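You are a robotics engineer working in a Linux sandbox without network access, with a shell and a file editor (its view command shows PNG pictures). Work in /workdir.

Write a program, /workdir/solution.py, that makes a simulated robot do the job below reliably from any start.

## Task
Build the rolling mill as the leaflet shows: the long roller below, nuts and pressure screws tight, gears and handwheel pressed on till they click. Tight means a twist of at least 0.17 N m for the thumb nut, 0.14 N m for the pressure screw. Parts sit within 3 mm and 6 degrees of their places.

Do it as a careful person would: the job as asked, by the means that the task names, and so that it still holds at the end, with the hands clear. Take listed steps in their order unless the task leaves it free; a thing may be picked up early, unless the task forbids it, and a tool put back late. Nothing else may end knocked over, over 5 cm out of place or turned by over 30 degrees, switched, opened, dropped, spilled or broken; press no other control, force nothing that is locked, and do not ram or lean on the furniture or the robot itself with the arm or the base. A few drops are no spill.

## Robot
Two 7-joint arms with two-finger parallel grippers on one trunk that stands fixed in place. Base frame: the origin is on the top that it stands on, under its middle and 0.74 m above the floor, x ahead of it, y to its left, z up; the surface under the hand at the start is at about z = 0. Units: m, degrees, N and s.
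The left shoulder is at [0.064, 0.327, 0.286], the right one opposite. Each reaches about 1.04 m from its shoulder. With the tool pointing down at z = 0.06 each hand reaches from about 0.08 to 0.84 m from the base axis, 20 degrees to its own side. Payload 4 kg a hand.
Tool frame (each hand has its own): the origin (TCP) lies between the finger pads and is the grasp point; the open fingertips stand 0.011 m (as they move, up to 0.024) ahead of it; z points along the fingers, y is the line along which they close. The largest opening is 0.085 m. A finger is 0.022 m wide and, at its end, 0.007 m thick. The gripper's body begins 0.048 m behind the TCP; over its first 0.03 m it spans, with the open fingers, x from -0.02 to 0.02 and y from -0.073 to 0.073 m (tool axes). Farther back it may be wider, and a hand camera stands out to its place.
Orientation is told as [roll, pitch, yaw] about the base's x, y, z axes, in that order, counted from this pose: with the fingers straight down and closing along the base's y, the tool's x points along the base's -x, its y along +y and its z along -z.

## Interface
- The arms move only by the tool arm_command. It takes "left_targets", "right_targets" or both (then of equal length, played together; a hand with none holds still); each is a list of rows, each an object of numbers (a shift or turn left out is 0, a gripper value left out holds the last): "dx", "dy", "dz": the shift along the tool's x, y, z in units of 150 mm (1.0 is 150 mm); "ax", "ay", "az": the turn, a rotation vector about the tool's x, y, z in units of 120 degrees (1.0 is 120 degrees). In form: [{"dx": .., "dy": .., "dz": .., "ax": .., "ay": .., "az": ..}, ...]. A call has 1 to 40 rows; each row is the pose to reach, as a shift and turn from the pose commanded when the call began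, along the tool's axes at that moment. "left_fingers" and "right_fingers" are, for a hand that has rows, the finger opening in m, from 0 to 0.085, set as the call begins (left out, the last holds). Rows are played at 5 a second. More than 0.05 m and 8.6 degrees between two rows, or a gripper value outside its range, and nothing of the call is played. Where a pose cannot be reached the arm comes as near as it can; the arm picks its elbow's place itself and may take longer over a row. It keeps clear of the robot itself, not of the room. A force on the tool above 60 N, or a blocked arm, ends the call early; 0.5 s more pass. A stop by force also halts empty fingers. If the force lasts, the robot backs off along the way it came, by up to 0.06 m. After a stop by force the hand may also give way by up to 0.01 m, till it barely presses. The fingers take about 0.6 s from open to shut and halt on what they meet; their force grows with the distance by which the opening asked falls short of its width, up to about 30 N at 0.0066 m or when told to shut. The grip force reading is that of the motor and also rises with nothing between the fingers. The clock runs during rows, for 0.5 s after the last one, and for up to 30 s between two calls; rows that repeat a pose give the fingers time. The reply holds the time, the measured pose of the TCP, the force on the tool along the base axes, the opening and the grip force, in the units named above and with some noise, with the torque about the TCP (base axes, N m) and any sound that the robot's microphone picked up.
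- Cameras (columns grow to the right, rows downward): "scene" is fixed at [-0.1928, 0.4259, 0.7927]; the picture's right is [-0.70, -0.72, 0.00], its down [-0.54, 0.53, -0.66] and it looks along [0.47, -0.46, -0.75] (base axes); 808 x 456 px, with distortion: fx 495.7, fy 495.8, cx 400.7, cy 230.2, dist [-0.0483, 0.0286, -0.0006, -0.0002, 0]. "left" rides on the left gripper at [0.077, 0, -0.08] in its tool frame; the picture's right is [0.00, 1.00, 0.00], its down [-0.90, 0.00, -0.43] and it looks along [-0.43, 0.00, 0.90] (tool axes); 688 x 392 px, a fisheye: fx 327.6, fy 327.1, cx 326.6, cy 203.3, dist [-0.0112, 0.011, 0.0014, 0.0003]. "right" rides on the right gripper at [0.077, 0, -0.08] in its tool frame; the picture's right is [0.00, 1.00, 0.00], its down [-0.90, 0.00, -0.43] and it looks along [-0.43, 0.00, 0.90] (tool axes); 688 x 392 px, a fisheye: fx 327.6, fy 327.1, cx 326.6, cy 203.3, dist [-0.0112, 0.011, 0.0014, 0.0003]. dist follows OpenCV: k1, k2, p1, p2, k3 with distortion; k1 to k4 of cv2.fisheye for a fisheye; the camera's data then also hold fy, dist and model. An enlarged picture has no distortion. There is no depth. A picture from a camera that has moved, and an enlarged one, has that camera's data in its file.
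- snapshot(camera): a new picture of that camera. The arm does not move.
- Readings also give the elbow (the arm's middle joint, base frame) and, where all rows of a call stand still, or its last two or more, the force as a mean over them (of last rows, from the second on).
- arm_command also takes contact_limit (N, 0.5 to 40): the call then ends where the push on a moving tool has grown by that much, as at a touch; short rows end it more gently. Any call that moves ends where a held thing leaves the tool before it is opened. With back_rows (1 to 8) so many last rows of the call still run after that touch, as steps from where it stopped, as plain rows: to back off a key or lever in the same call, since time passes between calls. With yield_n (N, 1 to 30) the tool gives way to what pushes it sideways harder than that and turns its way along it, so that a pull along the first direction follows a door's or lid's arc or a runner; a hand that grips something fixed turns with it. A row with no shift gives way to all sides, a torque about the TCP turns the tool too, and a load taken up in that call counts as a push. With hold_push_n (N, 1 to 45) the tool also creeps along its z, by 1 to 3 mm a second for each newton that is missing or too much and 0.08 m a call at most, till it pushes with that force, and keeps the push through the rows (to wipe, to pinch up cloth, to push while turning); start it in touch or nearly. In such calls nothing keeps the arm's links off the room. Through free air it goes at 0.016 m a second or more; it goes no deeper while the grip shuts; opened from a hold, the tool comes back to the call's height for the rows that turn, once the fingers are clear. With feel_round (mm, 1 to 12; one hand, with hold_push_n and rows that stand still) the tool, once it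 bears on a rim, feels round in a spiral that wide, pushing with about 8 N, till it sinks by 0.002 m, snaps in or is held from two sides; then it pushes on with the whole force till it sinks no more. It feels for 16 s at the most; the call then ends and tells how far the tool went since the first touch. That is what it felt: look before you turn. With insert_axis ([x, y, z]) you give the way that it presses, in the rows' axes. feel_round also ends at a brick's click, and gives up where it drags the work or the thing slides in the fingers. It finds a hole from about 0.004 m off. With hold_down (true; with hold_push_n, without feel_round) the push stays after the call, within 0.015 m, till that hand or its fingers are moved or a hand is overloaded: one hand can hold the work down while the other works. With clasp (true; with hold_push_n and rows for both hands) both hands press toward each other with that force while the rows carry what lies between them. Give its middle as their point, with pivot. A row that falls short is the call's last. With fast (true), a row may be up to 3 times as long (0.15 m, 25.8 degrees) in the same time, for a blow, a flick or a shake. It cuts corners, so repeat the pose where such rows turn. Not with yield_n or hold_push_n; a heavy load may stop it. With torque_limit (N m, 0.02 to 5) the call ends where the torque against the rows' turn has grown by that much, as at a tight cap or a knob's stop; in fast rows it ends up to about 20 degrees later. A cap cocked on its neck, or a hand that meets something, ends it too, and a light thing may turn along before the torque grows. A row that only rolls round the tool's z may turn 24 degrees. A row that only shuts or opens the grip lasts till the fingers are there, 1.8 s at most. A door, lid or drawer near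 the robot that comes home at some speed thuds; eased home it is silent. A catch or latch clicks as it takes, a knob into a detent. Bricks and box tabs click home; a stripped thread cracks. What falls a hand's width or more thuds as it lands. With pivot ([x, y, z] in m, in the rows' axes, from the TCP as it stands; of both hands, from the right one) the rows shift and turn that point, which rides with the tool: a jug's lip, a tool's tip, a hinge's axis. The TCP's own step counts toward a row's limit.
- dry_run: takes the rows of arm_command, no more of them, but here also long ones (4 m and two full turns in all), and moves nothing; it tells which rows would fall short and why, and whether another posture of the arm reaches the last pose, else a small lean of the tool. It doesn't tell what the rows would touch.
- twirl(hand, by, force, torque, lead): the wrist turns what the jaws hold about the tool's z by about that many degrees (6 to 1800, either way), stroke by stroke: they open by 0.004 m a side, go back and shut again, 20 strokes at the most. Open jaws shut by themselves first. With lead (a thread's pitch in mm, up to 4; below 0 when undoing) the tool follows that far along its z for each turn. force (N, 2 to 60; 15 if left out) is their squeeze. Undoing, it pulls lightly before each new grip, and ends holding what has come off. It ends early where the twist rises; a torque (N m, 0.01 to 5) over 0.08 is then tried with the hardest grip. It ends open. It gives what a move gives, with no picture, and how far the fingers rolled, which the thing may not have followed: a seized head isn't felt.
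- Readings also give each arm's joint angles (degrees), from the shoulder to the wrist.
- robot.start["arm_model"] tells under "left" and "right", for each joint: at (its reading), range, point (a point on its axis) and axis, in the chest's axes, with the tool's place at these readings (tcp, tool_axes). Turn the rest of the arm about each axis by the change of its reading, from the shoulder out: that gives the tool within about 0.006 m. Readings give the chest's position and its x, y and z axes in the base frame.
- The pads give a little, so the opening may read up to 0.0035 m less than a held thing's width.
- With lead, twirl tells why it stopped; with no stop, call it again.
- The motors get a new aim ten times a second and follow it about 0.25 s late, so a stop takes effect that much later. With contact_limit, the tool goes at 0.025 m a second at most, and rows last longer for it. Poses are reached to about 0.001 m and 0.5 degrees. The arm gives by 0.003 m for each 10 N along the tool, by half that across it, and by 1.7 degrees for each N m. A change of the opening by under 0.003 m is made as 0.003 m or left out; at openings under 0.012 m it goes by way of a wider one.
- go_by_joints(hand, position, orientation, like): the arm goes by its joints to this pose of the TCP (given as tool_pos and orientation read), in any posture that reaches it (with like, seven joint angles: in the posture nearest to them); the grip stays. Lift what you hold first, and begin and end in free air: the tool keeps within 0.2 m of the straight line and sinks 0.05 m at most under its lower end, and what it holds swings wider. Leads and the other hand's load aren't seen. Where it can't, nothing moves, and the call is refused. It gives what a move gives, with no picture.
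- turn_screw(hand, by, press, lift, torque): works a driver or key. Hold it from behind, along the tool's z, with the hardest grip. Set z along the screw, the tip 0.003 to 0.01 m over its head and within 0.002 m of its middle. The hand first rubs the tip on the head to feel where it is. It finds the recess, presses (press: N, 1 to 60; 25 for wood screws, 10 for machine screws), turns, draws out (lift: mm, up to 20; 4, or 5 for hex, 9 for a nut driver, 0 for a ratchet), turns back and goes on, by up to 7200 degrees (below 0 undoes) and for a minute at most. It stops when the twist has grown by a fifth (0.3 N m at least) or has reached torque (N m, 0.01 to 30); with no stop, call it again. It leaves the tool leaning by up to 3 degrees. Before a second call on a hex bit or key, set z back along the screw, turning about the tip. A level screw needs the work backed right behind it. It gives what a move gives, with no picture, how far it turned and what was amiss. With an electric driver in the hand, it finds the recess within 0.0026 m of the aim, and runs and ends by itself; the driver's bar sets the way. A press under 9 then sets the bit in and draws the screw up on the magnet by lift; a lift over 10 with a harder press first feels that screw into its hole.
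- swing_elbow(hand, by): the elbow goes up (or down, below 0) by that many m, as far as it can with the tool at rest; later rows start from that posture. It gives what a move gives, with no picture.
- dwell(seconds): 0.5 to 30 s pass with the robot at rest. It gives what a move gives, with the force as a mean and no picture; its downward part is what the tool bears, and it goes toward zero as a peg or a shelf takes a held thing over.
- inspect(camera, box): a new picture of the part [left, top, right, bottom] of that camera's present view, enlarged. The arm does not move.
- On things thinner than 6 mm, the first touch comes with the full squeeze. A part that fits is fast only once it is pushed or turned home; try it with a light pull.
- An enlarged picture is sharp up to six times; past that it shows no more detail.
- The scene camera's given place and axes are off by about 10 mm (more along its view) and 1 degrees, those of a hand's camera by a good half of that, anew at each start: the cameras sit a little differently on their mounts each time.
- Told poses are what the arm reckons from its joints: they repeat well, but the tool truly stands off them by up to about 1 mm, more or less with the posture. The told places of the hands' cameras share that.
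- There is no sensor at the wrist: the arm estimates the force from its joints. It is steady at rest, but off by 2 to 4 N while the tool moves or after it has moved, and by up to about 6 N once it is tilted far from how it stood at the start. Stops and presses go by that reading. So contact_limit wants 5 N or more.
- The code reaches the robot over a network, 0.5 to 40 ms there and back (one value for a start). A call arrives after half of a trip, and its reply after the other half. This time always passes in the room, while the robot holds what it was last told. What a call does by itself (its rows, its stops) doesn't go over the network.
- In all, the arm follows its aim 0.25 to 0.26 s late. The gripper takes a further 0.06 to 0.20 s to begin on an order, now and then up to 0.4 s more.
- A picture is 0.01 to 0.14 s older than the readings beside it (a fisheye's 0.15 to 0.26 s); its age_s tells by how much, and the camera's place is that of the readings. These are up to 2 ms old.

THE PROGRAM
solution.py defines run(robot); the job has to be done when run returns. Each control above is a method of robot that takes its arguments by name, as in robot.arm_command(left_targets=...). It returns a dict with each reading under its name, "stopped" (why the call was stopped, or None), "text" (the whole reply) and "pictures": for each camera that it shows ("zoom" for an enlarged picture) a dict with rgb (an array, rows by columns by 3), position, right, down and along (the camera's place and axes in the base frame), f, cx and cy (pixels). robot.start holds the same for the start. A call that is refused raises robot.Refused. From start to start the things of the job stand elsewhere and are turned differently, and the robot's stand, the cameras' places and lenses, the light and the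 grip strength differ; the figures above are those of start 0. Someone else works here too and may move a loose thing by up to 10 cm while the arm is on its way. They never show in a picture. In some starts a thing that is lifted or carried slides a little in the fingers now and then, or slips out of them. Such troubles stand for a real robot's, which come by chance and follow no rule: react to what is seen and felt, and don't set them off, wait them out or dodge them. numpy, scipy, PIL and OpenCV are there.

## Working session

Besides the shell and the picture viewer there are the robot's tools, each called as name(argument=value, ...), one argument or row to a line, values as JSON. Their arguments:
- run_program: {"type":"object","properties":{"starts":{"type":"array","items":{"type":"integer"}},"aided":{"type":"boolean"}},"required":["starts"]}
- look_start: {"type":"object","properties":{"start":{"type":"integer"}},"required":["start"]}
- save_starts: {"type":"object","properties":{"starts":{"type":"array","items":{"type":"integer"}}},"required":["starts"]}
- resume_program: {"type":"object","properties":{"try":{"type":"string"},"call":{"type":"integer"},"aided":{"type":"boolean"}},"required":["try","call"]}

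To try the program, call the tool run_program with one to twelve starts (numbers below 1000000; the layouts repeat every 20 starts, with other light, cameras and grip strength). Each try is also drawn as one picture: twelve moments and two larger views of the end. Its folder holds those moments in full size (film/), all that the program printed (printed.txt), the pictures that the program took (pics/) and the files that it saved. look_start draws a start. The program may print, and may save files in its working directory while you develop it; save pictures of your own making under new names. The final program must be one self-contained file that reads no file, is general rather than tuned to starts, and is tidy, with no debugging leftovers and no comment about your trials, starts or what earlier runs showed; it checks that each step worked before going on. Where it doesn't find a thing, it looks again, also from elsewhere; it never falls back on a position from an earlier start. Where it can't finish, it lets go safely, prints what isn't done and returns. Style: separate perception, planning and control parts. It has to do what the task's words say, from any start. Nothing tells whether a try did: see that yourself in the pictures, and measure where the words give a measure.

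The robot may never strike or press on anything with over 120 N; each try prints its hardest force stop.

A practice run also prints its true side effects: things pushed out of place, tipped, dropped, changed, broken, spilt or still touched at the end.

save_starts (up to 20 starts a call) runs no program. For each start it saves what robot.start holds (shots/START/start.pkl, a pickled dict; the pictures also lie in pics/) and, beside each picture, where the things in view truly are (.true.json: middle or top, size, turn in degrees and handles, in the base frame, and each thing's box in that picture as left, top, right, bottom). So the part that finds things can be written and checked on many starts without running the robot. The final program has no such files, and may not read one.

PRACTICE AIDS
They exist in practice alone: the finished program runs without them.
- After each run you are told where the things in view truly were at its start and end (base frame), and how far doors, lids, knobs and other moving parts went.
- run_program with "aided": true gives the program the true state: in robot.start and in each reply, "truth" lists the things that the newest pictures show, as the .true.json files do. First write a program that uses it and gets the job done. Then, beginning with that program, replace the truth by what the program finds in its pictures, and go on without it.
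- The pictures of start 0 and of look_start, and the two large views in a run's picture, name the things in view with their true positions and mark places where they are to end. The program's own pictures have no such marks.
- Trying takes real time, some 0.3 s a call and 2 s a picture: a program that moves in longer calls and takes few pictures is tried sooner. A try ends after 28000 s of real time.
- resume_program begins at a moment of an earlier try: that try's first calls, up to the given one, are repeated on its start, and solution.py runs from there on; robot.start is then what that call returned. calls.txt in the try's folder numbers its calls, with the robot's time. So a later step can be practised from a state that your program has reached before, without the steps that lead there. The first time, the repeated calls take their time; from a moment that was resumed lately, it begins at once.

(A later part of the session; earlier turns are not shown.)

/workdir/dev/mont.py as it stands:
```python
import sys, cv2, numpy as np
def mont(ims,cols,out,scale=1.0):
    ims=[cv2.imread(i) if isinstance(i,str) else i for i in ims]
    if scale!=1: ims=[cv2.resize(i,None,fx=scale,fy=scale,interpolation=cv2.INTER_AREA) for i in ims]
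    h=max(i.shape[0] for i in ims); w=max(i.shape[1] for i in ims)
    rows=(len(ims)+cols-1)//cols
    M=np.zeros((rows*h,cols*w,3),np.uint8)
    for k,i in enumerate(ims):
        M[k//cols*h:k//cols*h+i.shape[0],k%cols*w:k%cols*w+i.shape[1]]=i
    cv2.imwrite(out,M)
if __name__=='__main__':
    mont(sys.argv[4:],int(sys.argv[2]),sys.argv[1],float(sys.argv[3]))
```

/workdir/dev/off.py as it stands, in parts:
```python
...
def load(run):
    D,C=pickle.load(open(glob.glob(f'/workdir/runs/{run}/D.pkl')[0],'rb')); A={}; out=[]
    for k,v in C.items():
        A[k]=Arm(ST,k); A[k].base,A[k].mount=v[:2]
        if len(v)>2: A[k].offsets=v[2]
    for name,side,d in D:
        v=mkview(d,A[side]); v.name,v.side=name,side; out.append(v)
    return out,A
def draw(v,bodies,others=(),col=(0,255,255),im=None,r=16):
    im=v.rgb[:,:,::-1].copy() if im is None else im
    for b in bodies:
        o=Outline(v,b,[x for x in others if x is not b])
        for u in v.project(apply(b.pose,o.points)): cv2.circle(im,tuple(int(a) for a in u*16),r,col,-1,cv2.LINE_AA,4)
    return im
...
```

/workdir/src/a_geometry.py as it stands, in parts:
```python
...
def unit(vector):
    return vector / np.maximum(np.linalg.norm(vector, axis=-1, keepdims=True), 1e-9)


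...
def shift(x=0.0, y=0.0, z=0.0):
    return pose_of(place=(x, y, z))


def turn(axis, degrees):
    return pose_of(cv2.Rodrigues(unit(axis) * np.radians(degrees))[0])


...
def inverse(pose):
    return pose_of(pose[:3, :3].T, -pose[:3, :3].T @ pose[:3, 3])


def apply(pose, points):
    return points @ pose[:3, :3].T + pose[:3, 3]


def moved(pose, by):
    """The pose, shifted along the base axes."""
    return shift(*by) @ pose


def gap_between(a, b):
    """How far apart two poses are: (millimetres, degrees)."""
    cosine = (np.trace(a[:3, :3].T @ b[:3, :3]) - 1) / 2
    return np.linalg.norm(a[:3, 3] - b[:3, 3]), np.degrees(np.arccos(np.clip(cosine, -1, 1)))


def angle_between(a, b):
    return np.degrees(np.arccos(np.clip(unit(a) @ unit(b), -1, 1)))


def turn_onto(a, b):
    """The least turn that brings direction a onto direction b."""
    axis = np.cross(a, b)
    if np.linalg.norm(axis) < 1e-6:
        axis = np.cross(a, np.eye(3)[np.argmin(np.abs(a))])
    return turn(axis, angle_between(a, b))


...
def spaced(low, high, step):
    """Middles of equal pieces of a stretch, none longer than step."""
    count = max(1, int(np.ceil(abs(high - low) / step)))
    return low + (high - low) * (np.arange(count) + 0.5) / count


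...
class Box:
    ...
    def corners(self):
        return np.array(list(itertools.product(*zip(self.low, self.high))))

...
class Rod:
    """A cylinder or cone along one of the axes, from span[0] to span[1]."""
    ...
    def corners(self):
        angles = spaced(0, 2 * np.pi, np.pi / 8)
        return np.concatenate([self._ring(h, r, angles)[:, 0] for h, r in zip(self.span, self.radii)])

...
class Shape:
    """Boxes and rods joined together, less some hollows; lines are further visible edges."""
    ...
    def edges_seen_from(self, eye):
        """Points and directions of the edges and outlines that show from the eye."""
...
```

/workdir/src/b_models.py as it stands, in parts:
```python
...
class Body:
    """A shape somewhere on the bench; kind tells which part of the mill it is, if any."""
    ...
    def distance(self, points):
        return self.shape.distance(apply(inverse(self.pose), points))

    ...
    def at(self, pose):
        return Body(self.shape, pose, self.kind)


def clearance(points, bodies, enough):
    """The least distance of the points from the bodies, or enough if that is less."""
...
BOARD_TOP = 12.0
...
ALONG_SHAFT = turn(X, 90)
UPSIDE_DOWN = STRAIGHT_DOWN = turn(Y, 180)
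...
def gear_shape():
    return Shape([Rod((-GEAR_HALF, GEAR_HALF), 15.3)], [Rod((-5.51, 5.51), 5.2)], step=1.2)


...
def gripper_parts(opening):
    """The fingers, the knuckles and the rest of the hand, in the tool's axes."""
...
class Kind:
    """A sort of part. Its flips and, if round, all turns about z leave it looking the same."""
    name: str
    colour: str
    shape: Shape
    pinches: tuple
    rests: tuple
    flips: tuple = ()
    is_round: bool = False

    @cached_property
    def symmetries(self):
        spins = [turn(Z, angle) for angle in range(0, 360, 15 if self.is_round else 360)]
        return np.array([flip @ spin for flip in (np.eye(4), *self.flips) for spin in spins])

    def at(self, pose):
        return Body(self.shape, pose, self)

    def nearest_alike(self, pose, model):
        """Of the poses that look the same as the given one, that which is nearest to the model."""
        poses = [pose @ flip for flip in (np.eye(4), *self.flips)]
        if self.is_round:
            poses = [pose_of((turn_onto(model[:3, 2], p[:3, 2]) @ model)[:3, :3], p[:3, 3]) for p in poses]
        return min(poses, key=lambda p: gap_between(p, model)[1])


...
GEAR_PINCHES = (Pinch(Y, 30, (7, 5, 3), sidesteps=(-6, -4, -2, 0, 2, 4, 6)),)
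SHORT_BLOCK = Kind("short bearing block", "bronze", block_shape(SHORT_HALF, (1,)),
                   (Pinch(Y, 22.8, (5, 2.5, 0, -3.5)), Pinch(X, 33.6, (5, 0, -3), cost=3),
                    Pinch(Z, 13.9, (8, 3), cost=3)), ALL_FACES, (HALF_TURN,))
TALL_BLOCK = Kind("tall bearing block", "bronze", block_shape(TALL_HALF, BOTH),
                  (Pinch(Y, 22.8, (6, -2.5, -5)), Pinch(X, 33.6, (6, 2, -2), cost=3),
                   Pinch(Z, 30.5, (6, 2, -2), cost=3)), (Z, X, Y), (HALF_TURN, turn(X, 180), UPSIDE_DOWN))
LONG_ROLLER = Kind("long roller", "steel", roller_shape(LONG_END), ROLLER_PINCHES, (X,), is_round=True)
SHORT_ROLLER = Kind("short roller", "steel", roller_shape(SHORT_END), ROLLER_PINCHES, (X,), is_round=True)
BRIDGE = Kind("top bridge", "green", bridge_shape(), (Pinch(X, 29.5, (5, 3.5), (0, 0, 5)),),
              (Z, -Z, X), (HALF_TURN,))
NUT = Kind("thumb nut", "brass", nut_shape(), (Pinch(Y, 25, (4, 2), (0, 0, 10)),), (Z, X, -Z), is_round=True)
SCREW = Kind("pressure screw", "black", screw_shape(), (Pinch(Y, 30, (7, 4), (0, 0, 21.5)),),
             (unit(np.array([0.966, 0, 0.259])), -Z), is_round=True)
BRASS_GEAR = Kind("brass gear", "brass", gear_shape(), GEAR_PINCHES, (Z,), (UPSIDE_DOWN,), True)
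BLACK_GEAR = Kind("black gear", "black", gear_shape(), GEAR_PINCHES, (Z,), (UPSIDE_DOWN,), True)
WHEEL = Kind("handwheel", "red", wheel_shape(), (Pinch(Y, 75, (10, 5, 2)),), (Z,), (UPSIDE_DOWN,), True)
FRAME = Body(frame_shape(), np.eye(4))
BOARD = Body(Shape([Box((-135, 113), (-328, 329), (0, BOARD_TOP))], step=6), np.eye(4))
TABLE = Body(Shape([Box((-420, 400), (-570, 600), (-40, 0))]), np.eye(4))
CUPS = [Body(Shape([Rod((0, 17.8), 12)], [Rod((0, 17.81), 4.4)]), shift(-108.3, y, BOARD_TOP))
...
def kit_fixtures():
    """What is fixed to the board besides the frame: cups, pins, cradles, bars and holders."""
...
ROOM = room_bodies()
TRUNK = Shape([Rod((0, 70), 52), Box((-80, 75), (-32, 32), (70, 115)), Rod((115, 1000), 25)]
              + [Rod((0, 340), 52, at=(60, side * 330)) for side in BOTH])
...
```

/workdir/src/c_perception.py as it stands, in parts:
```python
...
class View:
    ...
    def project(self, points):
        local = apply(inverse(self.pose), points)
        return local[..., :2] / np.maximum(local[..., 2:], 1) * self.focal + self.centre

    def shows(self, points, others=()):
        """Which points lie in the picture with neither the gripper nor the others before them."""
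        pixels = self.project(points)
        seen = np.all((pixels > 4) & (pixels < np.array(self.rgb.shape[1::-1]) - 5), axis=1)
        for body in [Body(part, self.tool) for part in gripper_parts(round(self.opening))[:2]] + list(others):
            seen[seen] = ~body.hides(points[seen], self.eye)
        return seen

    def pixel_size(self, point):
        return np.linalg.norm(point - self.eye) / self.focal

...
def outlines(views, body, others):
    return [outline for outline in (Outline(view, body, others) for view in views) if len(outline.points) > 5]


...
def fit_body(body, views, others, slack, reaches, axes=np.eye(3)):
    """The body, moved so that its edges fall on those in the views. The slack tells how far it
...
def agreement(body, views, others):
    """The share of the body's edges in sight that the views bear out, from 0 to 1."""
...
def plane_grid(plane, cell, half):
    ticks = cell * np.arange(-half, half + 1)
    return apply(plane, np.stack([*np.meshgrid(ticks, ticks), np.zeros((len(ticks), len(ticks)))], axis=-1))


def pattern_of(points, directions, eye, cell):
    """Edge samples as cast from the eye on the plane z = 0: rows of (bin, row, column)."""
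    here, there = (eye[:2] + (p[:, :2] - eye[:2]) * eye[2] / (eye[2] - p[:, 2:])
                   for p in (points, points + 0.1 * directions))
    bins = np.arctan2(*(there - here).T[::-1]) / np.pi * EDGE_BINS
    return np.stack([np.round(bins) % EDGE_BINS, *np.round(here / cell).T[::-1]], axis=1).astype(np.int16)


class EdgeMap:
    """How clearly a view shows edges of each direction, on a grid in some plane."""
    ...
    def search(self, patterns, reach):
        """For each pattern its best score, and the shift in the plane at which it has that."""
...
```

View /tmp/a.png

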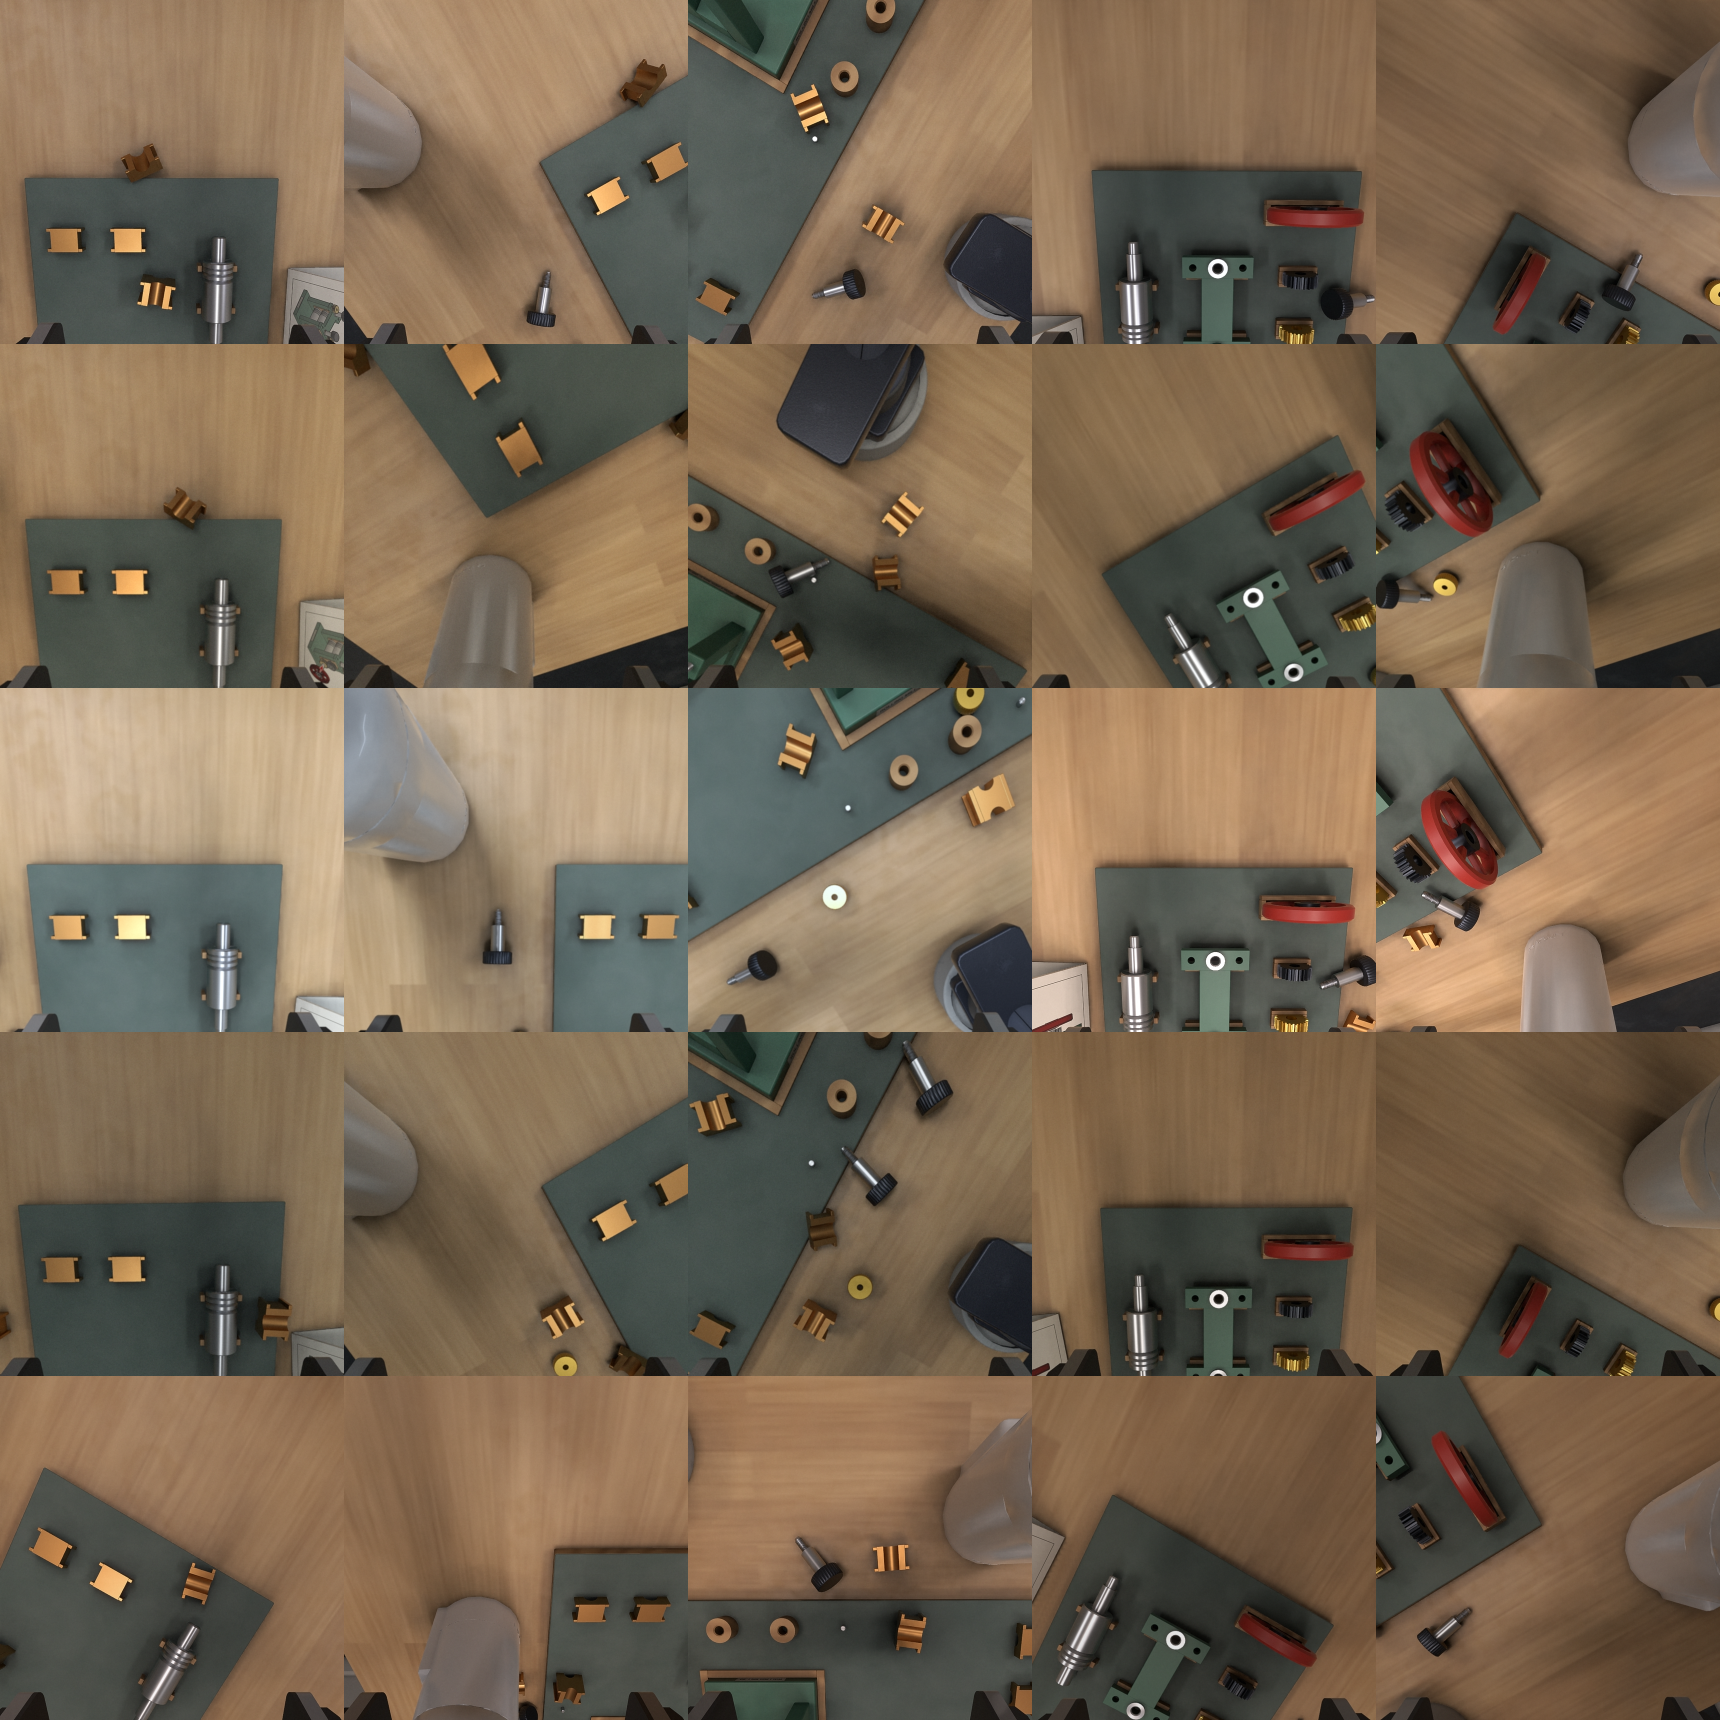

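```bash
cd /workdir; cat > src/d_recognition.py <<'E'


# ======================================================================================
# Perception: finding and following the loose parts
# ======================================================================================

PATTERN_RANGE = 300.0
PATTERN_SAMPLES = 56
CHANCE_AGREEMENT = 0.33
CONFIRMED = 0.5


def eye_directions(kind):
    """Directions, in the part's axes, from which it shows all its different faces."""
    if kind.is_round:
        slopes = np.radians(np.arange(0, 91 if kind.flips else 181, 10))
        return np.c_[np.sin(slopes), np.zeros_like(slopes), np.cos(slopes)]
    heights, angles = spaced(-1, 1, 2 / 260), np.arange(260) * np.pi * (3 - np.sqrt(5))
    directions = np.c_[np.sqrt(1 - heights ** 2)[:, None] * np.c_[np.cos(angles), np.sin(angles)], heights]
    ranks = directions @ kind.symmetries[:, :3, :3] @ np.array([0.01, 1, 1])
    return directions[ranks.argmax(axis=0) == 0]


@lru_cache(maxsize=None)
def catalogue(kind):
    """How the part looks in all attitudes: the cell size, the poses and their edge patterns."""
    middle = (kind.shape.low + kind.shape.high) / 2
    cell = max(1.2, np.linalg.norm(kind.shape.corners - middle, axis=1).max() / 16)
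    poses, patterns = [], []
    for direction in eye_directions(kind):
        points, directions = kind.shape.edges_seen_from(middle + PATTERN_RANGE * direction)
        some = np.linspace(0, len(points) - 1, PATTERN_SAMPLES).astype(int)
        facing = turn_onto(direction, -Z) @ shift(*-middle)
        for angle in range(0, 360, 10):
            poses.append(turn(Z, angle) @ facing)
            patterns.append(pattern_of(apply(poses[-1], points[some]), directions[some] @ poses[-1][:3, :3].T,
                                       -PATTERN_RANGE * Z, cell))
    return cell, np.array(poses), np.array(patterns)


def lowered_along(body, sight, supports):
    """The body, moved along the line of sight to where it first rests on the supports."""
    body = body.at(moved(body.pose, sight * 45 / sight[2]))
    for _ in range(12):
        gap = clearance(apply(body.pose, body.shape.skin(2.5)), supports, 30)
        if abs(gap) < 0.2:
            break
        body = body.at(moved(body.pose, gap * sight))
    return body


def guesses(view, spot, kind, supports, count):
    """The likeliest poses of such a part near the spot, each with its score."""
    cell, poses, patterns = catalogue(kind)
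    edge_map = EdgeMap(view, view.facing(spot), cell, 30)
    scores, shifts = edge_map.search(patterns, 9 * cell)
    found = []
    for k in np.argsort(-scores)[:80]:
        pose = moved(edge_map.plane @ poses[k], shifts[k])
        gaps = [gap_between(kind.nearest_alike(pose, other), other) for _, other in found]
        if all(distance > 5 * cell or angle > 22 for distance, angle in gaps):
            found.append((scores[k], pose))
        if len(found) == count:
            break
    return [(score, lowered_along(kind.at(pose), unit(pose[:3, 3] - view.eye), supports)) for score, pose in found]


def views_of(body, views, others, count=4):
    """The views that show most of the body, and largest."""
    skin = apply(body.pose, body.shape.skin(8))
    near = [view for view in views if view.shows(skin).mean() > 0.6]
    shares = [view.shows(skin[skin[:, 2] >= np.median(skin[:, 2])], others).mean() for view in near]
    order = sorted(zip(near, shares), key=lambda pair: pair[0].pixel_size(body.place) / (pair[1] + 0.01))
    return [view for view, share in order if share > 0.5][:count]


def refined(body, views, others, reach=3.0):
    """The body fitted to the views; one view alone can hardly tell its distance."""
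    sights = np.array([unit(body.place - view.eye) for view in views])
    depth = 6 if np.min(sights @ sights.T) < 0.98 else 1
    return fit_body(body, views, others, (6, 6, depth, 12, 12, 12), reach * np.array([1, 0.8, 0.6, 0.45, 0.35, 0.3]),
                    views[0].facing(body.place)[:3, :3])


def evidence(body, views, others, supports):
    """How much speaks for the body: its length of edge that the views show beyond chance, less
    what it floats above or sinks into its supports. Also gives the share of edges shown."""
    edges = outlines(views, body, others)
    share = agreement(body, views, others)
    length = body.shape.step * sum(len(edge.points) for edge in edges) / max(len(edges), 1)
    gap = clearance(apply(body.pose, body.shape.skin(2.5)), supports, 10)
    return (share - CHANCE_AGREEMENT - 0.04 * max(abs(gap) - 1.5, 0)) * np.sqrt(length), share


def is_warm(body, views):
    """Whether the body shows more red than blue, as brass does and black steel does not."""
    skin = apply(body.pose, body.shape.skin(3))
    colours = np.concatenate([view.shades(skin[None], 1.0)[0] for view in views])
    return np.median(colours[:, 0] - colours[:, 2]) > 0.3


def best_of(candidates, views, others, supports):
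    """The candidate that the views bear out best after fitting, with its evidence, or None."""
    best, most = None, 0.0
    for body in candidates:
        body = refined(body, views, others, 1.8 * catalogue(body.kind)[0])
        worth, share = evidence(body, views, others, supports)
        if share > CONFIRMED and worth > most and body.kind.warm in (None, is_warm(body, views)):
            best, most = body, worth
    return best, most


def recognise(spot, views, kinds, others):
    """The part of one of these kinds that lies at the spot, or None."""
    supports = others + [TABLE]
    views = views_of(Body(Shape([Rod((0, 10), 15)]), shift(*spot)), views, others)
    if not views:
        return None
    scored = [guess for view in views[:2] for kind in kinds for guess in guesses(view, spot, kind, supports, 4)]
    scored.sort(key=lambda guess: -guess[0])
    leaders = [next(body for _, body in scored if body.kind is kind) for kind in kinds]
    candidates = leaders + [body for _, body in scored if body not in leaders][:12]
    return best_of(candidates, views, others, supports)[0]


def silhouettes(view, bodies):
    """A mask of the picture's parts that the bodies may cover."""
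    mask = np.zeros(view.rgb.shape[:2], np.uint8)
    for body in bodies:
        for solid in body.shape.solids:
            pixels = np.clip(view.project(apply(body.pose, solid.corners())), -2e4, 2e4)
            cv2.fillConvexPoly(mask, cv2.convexHull(pixels.astype(np.int32)), 1)
    return mask


def ground_under(points):
    on_board = BOARD.distance(points * (1, 1, 0) + BOARD_TOP / 2 * Z) < 0
    return np.where(on_board, BOARD_TOP, 0.0)


def unexplained_spots(view, bodies):
    """Places where the view shows edges that none of the bodies accounts for, with their strengths."""
    sight = view.pose[:3, :3] @ np.r_[(np.array(view.rgb.shape[1::-1]) / 2 - view.centre) / view.focal, 1]
    middle = view.eye + sight * (20 - view.eye[2]) / sight[2]
    grid = plane_grid(shift(*middle), 1.0, int(min(0.75 * view.rgb.shape[0] * view.pixel_size(middle), 260)))
    shades = view.shades(grid, 0.6)
    slope = np.linalg.norm(np.dstack([cv2.Sobel(shades, -1, 1, 0), cv2.Sobel(shades, -1, 0, 1)]), axis=2) / 4
    gripper = [Body(part, view.tool) for part in gripper_parts(round(view.opening))[:2]]
    covered = silhouettes(view, [body for body in bodies if body is not BOARD] + gripper)
    for pixel in view.project(BOARD.shape.edges_seen_from(view.eye)[0]):
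        cv2.circle(covered, np.clip(pixel, -1e4, 1e4).astype(int).tolist(), int(3.5 / view.pixel_size(middle)), 1, -1)
    covered = cv2.remap(covered, view.project(grid).astype(np.float32), None, cv2.INTER_NEAREST, borderValue=1)
    covered |= TABLE.distance(grid * (1, 1, 0) - 15 * Z) > -14
    busy = cv2.GaussianBlur(np.clip((slope - 0.12) / 0.25, 0, 1) * (cv2.dilate(covered, np.ones((7, 7))) == 0), (0, 0), 8)
    peaks = (busy >= cv2.dilate(busy, np.ones((21, 21)))) & (busy > 0.05)
    spots = grid[peaks]
    rays = (spots - view.eye) / (spots - view.eye)[:, 2:]
    return list(zip(busy[peaks], spots + rays * (ground_under(spots) + 12 - 20)[:, None]))


def find_parts(views, wanted, known, hidden_by):
    """Parts in the views besides the known bodies; wanted tells for found parts which kinds
    may still turn up."""
    found, tried = [], []
    spots = [spot for view in views for spot in unexplained_spots(view, known + hidden_by)]
    for _, spot in sorted(spots, key=lambda pair: -pair[0]):
        kinds = wanted(found)
        if not kinds:
            break
        if any(np.linalg.norm(spot - other) < 7 for other in tried) or clearance(spot[None], found, 7) < 7:
            continue
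        tried.append(spot)
        body = recognise(spot, views, kinds, known + found)
        if body and clearance(apply(body.pose, body.shape.skin(2.5)), found, 0) > -3:
            found.append(body)
    return found
E
python - <<'E'
p='/workdir/src/b_models.py'; s=open(p).read()
s=s.replace("    name: str\n    colour: str\n","    name: str\n").replace("    is_round: bool = False\n","    is_round: bool = False\n    warm: bool = None\n")
import re
for c in ("bronze","steel","green","brass","black","red"): s=s.replace(f'", "{c}", ','", ')
s=s.replace('BRASS_GEAR = Kind("brass gear", gear_shape(), GEAR_PINCHES, (Z,), (UPSIDE_DOWN,), True)','BRASS_GEAR = Kind("brass gear", gear_shape(), GEAR_PINCHES, (Z,), (UPSIDE_DOWN,), True, warm=True)')
s=s.replace('BLACK_GEAR = Kind("black gear", gear_shape(), GEAR_PINCHES, (Z,), (UPSIDE_DOWN,), True)','BLACK_GEAR = Kind("black gear", gear_shape(), GEAR_PINCHES, (Z,), (UPSIDE_DOWN,), True, warm=False)')
s=s.replace('Box((-420, 400), (-570, 600), (-40, 0))','Box((-360, 400), (-570, 600), (-40, 0))')
open(p,'w').write(s)
E
cd dev; cat >> off.py <<'E'
def truth(s):
    things={}
    for f in glob.glob(f'/workdir/shots/{s%20}/**/*.true.json',recursive=True):
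        for t in json.load(open(f))['things']: things[(t['name'],tuple(t['centre']))]=t
    return list(things.values())
E
cat > t3.py <<'E'
from off import *
HOME=[(LONG_ROLLER,shift(55,220,27)@ALONG_SHAFT),(SHORT_ROLLER,shift(75,-200.4,27)@ALONG_SHAFT),(BRIDGE,shift(-2,-200.3,20)),(BRASS_GEAR,shift(-80,-176,27)@ALONG_SHAFT),(BLACK_GEAR,shift(-80,-231,27)@ALONG_SHAFT),(WHEEL,shift(-80,-292,49.5)@ALONG_SHAFT)]
ims=[]
for s in map(int,sys.argv[1:]):
    V,A=load(f'013_start{s}'); T=[v for v in V if v.name=='tile']; t0=time.time()
    known=[FRAME,BOARD]+kit_fixtures()
    for k,p in HOME:
        b=k.at(p); vs=views_of(b,T,known)
        if not vs: print('no view',k.name); known.append(b); continue
        r=refined(b,vs,known); print('  ',k.name,len(vs),np.round(agreement(r,vs,known),2),r.place,is_warm(r,vs),end=';'); known.append(r)
    print()
    F=find_parts(T,lambda f:[SHORT_BLOCK,TALL_BLOCK,NUT,SCREW],known,[Body(TRUNK,A['left'].base)]+ROOM)
    tr=[t for t in truth(s) if t['name'].split()[-1] in('block','nut','screw')]
    for b in F:
        c=apply(inverse(A['left'].base)@b.pose,(b.shape.low+b.shape.high)/2); t=min(tr,key=lambda t:np.linalg.norm(np.array(t['centre'])*1e3-c)); e=c-np.array(t['centre'])*1e3
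        vs=views_of(b,T,known); tilt=angle_between(b.pose[:3,2],Z); w,sh=evidence(b,vs,known,known+[TABLE])
        de=abs(tilt-t['tilt']); de=min(de,abs(180-tilt-t['tilt'])) if b.kind is TALL_BLOCK else de
        ok=t['name']==b.kind.name and np.linalg.norm(e)<4 and de<12; t['ok']=t.get('ok') or ok
        print(s,'ok ' if ok else 'BAD',b.kind.name[:8],len(vs),'%.1f %.2f'%(w,sh),e,round(tilt),t['tilt'],t['name'][:8] if not ok else '')
        if not ok:
            for v in vs[:2]:
                u=np.clip(v.project(b.place).astype(int),80,608); ims.append(cv2.resize(draw(v,[b],known,r=9)[u[1]-80:u[1]+80,u[0]-80:u[0]+80],None,fx=2,fy=2))
    print(s,'missed',[(t['name'],t['centre'],t['tilt']) for t in tr if not t.get('ok')],round(time.time()-t0))
if ims: mont(ims[:30],6,'/tmp/a.png',.8)
E
python t3.py 1 9 13
```

```text
   long roller 2 0.58 [ 54.77 220.05  25.45] False;   short roller 2 0.62 [  76.19 -200.36   25.1 ] False;   top bridge 2 0.73 [  -1.49 -200.58   17.91] False;   brass gear 3 0.72 [ -79.88 -175.64   25.54] True;   black gear 3 0.74 [ -79.3  -230.97   24.62] False;   handwheel 2 0.66 [ -78.75 -292.73   49.91] True;
1 ok  tall bea 2 11.7 0.91 [ 0.28  0.88 -0.29] 0 0 
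1 ok  short be 3 9.1 0.81 [ 0.54  0.93 -0.44] 0 0 
1 ok  tall bea 1 9.6 0.92 [-1.31  0.79  3.63] 9 0 
1 BAD thumb nu 2 3.3 0.55 [ -9.5  -13.77   0.03] 30 75 pressure
1 ok  pressure 3 6.6 0.73 [ 0.82  0.02 -1.39] 66 66 
1 ok  thumb nu 1 4.1 0.61 [1.49 0.79 0.02] 5 0 
1 ok  short be 3 9.2 0.84 [ 0.49  0.83 -0.16] 180 180 
1 ok  thumb nu 2 3.6 0.57 [ 0.69 -0.69 -0.8 ] 10 0 
1 ok  short be 3 8.3 0.78 [0.51 0.47 0.57] 176 180 
1 ok  short be 2 10.6 0.87 [-0.17  0.43 -0.58] 42 43 
1 BAD short be 1 -0.6 0.62 [13.    0.29 36.25] 103 0 tall bea
1 BAD short be 1 4.2 0.55 [136.32 -48.9   27.93] 79 66 pressure
1 BAD short be 2 3.0 0.50 [155.48  10.71  17.93] 89 66 pressure
1 BAD short be 1 5.0 0.59 [204.85 -32.17  31.2 ] 73 66 pressure
1 BAD short be 2 3.0 0.51 [113.74  10.76  27.32] 95 66 pressure
1 BAD short be 1 -2.3 0.55 [116.53 -17.35  51.7 ] 85 66 pressure
1 BAD tall bea 1 3.7 0.54 [ 227.21 -113.81   13.38] 71 66 pressure
1 missed [('pressure screw', [0.128, 0.107, 0.01], 75)] 23
   long roller 2 0.52 [ 54.65 220.17  25.13] False;   short roller 2 0.54 [  75.49 -200.51   24.99] False;   top bridge 2 0.77 [  -2.11 -200.48   19.48] False;   brass gear 3 0.74 [ -79.35 -175.8    25.34] True;   black gear 3 0.74 [ -80.03 -230.85   24.85] False;   handwheel 2 0.65 [ -80.18 -292.6    49.71] True;
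9 ok  tall bea 2 7.9 0.79 [-0.3  -0.98 -0.9 ] 1 0 
9 ok  short be 1 10.3 0.86 [ 0.   -0.18  1.  ] 27 27 
9 BAD short be 2 3.3 0.51 [ 4.06 -0.5  10.09] 101 75 pressure
9 ok  short be 2 8.5 0.77 [-0.34 -0.3  -0.8 ] 21 21 
9 ok  short be 3 6.0 0.72 [ 0.34 -0.39 -0.36] 178 180 
9 ok  thumb nu 2 3.5 0.57 [ 0.1  -0.42 -0.77] 9 0 
9 ok  short be 2 8.1 0.77 [-0.69  0.02  0.29] 179 180 
9 ok  thumb nu 2 5.7 0.71 [-1.03 -0.26  0.13] 4 0 
9 ok  pressure 2 6.1 0.71 [-0.82 -0.2   0.11] 60 59 
9 BAD tall bea 1 4.6 0.59 [10.16 -2.28  4.64] 83 0 tall bea
9 BAD short be 2 4.2 0.58 [  56.05 -107.37   31.83] 95 0 thumb nu
9 BAD short be 2 -2.2 0.53 [ 57.31 -78.69  43.85] 85 0 thumb nu
9 BAD short be 2 5.0 0.59 [ 97.43 -97.29  30.07] 89 0 thumb nu
9 BAD short be 1 5.4 0.66 [ 142.22 -147.61   23.02] 108 0 thumb nu
9 missed [('tall bearing block', [0.071, 0.08, 0.015], 0), ('pressure screw', [0.165, 0.024, 0.023], 75)] 17
   long roller 2 0.54 [ 55.54 220.    25.59] False;   short roller 2 0.61 [  75.7  -200.18   24.62] False;   top bridge 2 0.81 [  -2.1  -200.46   17.67] False;   brass gear 3 0.77 [ -80.35 -175.27   24.59] True;   black gear 4 0.7 [ -80.11 -230.53   25.18] False;   handwheel 2 0.66 [ -80.49 -291.88   49.94] True;
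13 BAD short be 2 3.5 0.51 [-1.37  0.4   1.96] 43 0 tall bea
13 BAD thumb nu 2 2.9 0.54 [-2.2   0.64  4.56] 100 0 short be
13 ok  short be 2 9.3 0.83 [-0.35 -0.04  0.05] 1 0 
13 BAD thumb nu 2 3.9 0.59 [ 1.23 -1.79  0.76] 85 75 pressure
13 ok  short be 3 7.9 0.77 [ 0.11 -1.14  1.67] 169 180 
13 ok  thumb nu 3 3.7 0.60 [-0.93 -0.22 -1.45] 3 0 
13 ok  tall bea 2 7.0 0.70 [-0.67  1.44  1.52] 90 90 
13 BAD short be 2 8.6 0.87 [ 1.14 -0.32  3.57] 163 180 short be
13 ok  pressure 3 3.0 0.54 [-1.76 -0.11 -1.62] 88 99 
13 ok  thumb nu 2 4.9 0.68 [-1.34 -0.59  0.1 ] 9 0 
13 BAD short be 2 4.5 0.60 [  33.5  -104.27   14.89] 90 0 tall bea
13 BAD short be 2 4.6 0.62 [ -8.84 -89.42  14.73] 84 0 tall bea
13 BAD thumb nu 1 2.4 0.52 [ 180.37 -105.95    8.35] 92 99 pressure
13 missed [('short bearing block', [0.167, -0.207, 0.007], 0), ('short bearing block', [0.23, 0.222, 0.019], 180), ('tall bearing block', [0.311, -0.142, 0.027], 0), ('pressure screw', [0.132, 0.21, 0.011], 75)] 22
```

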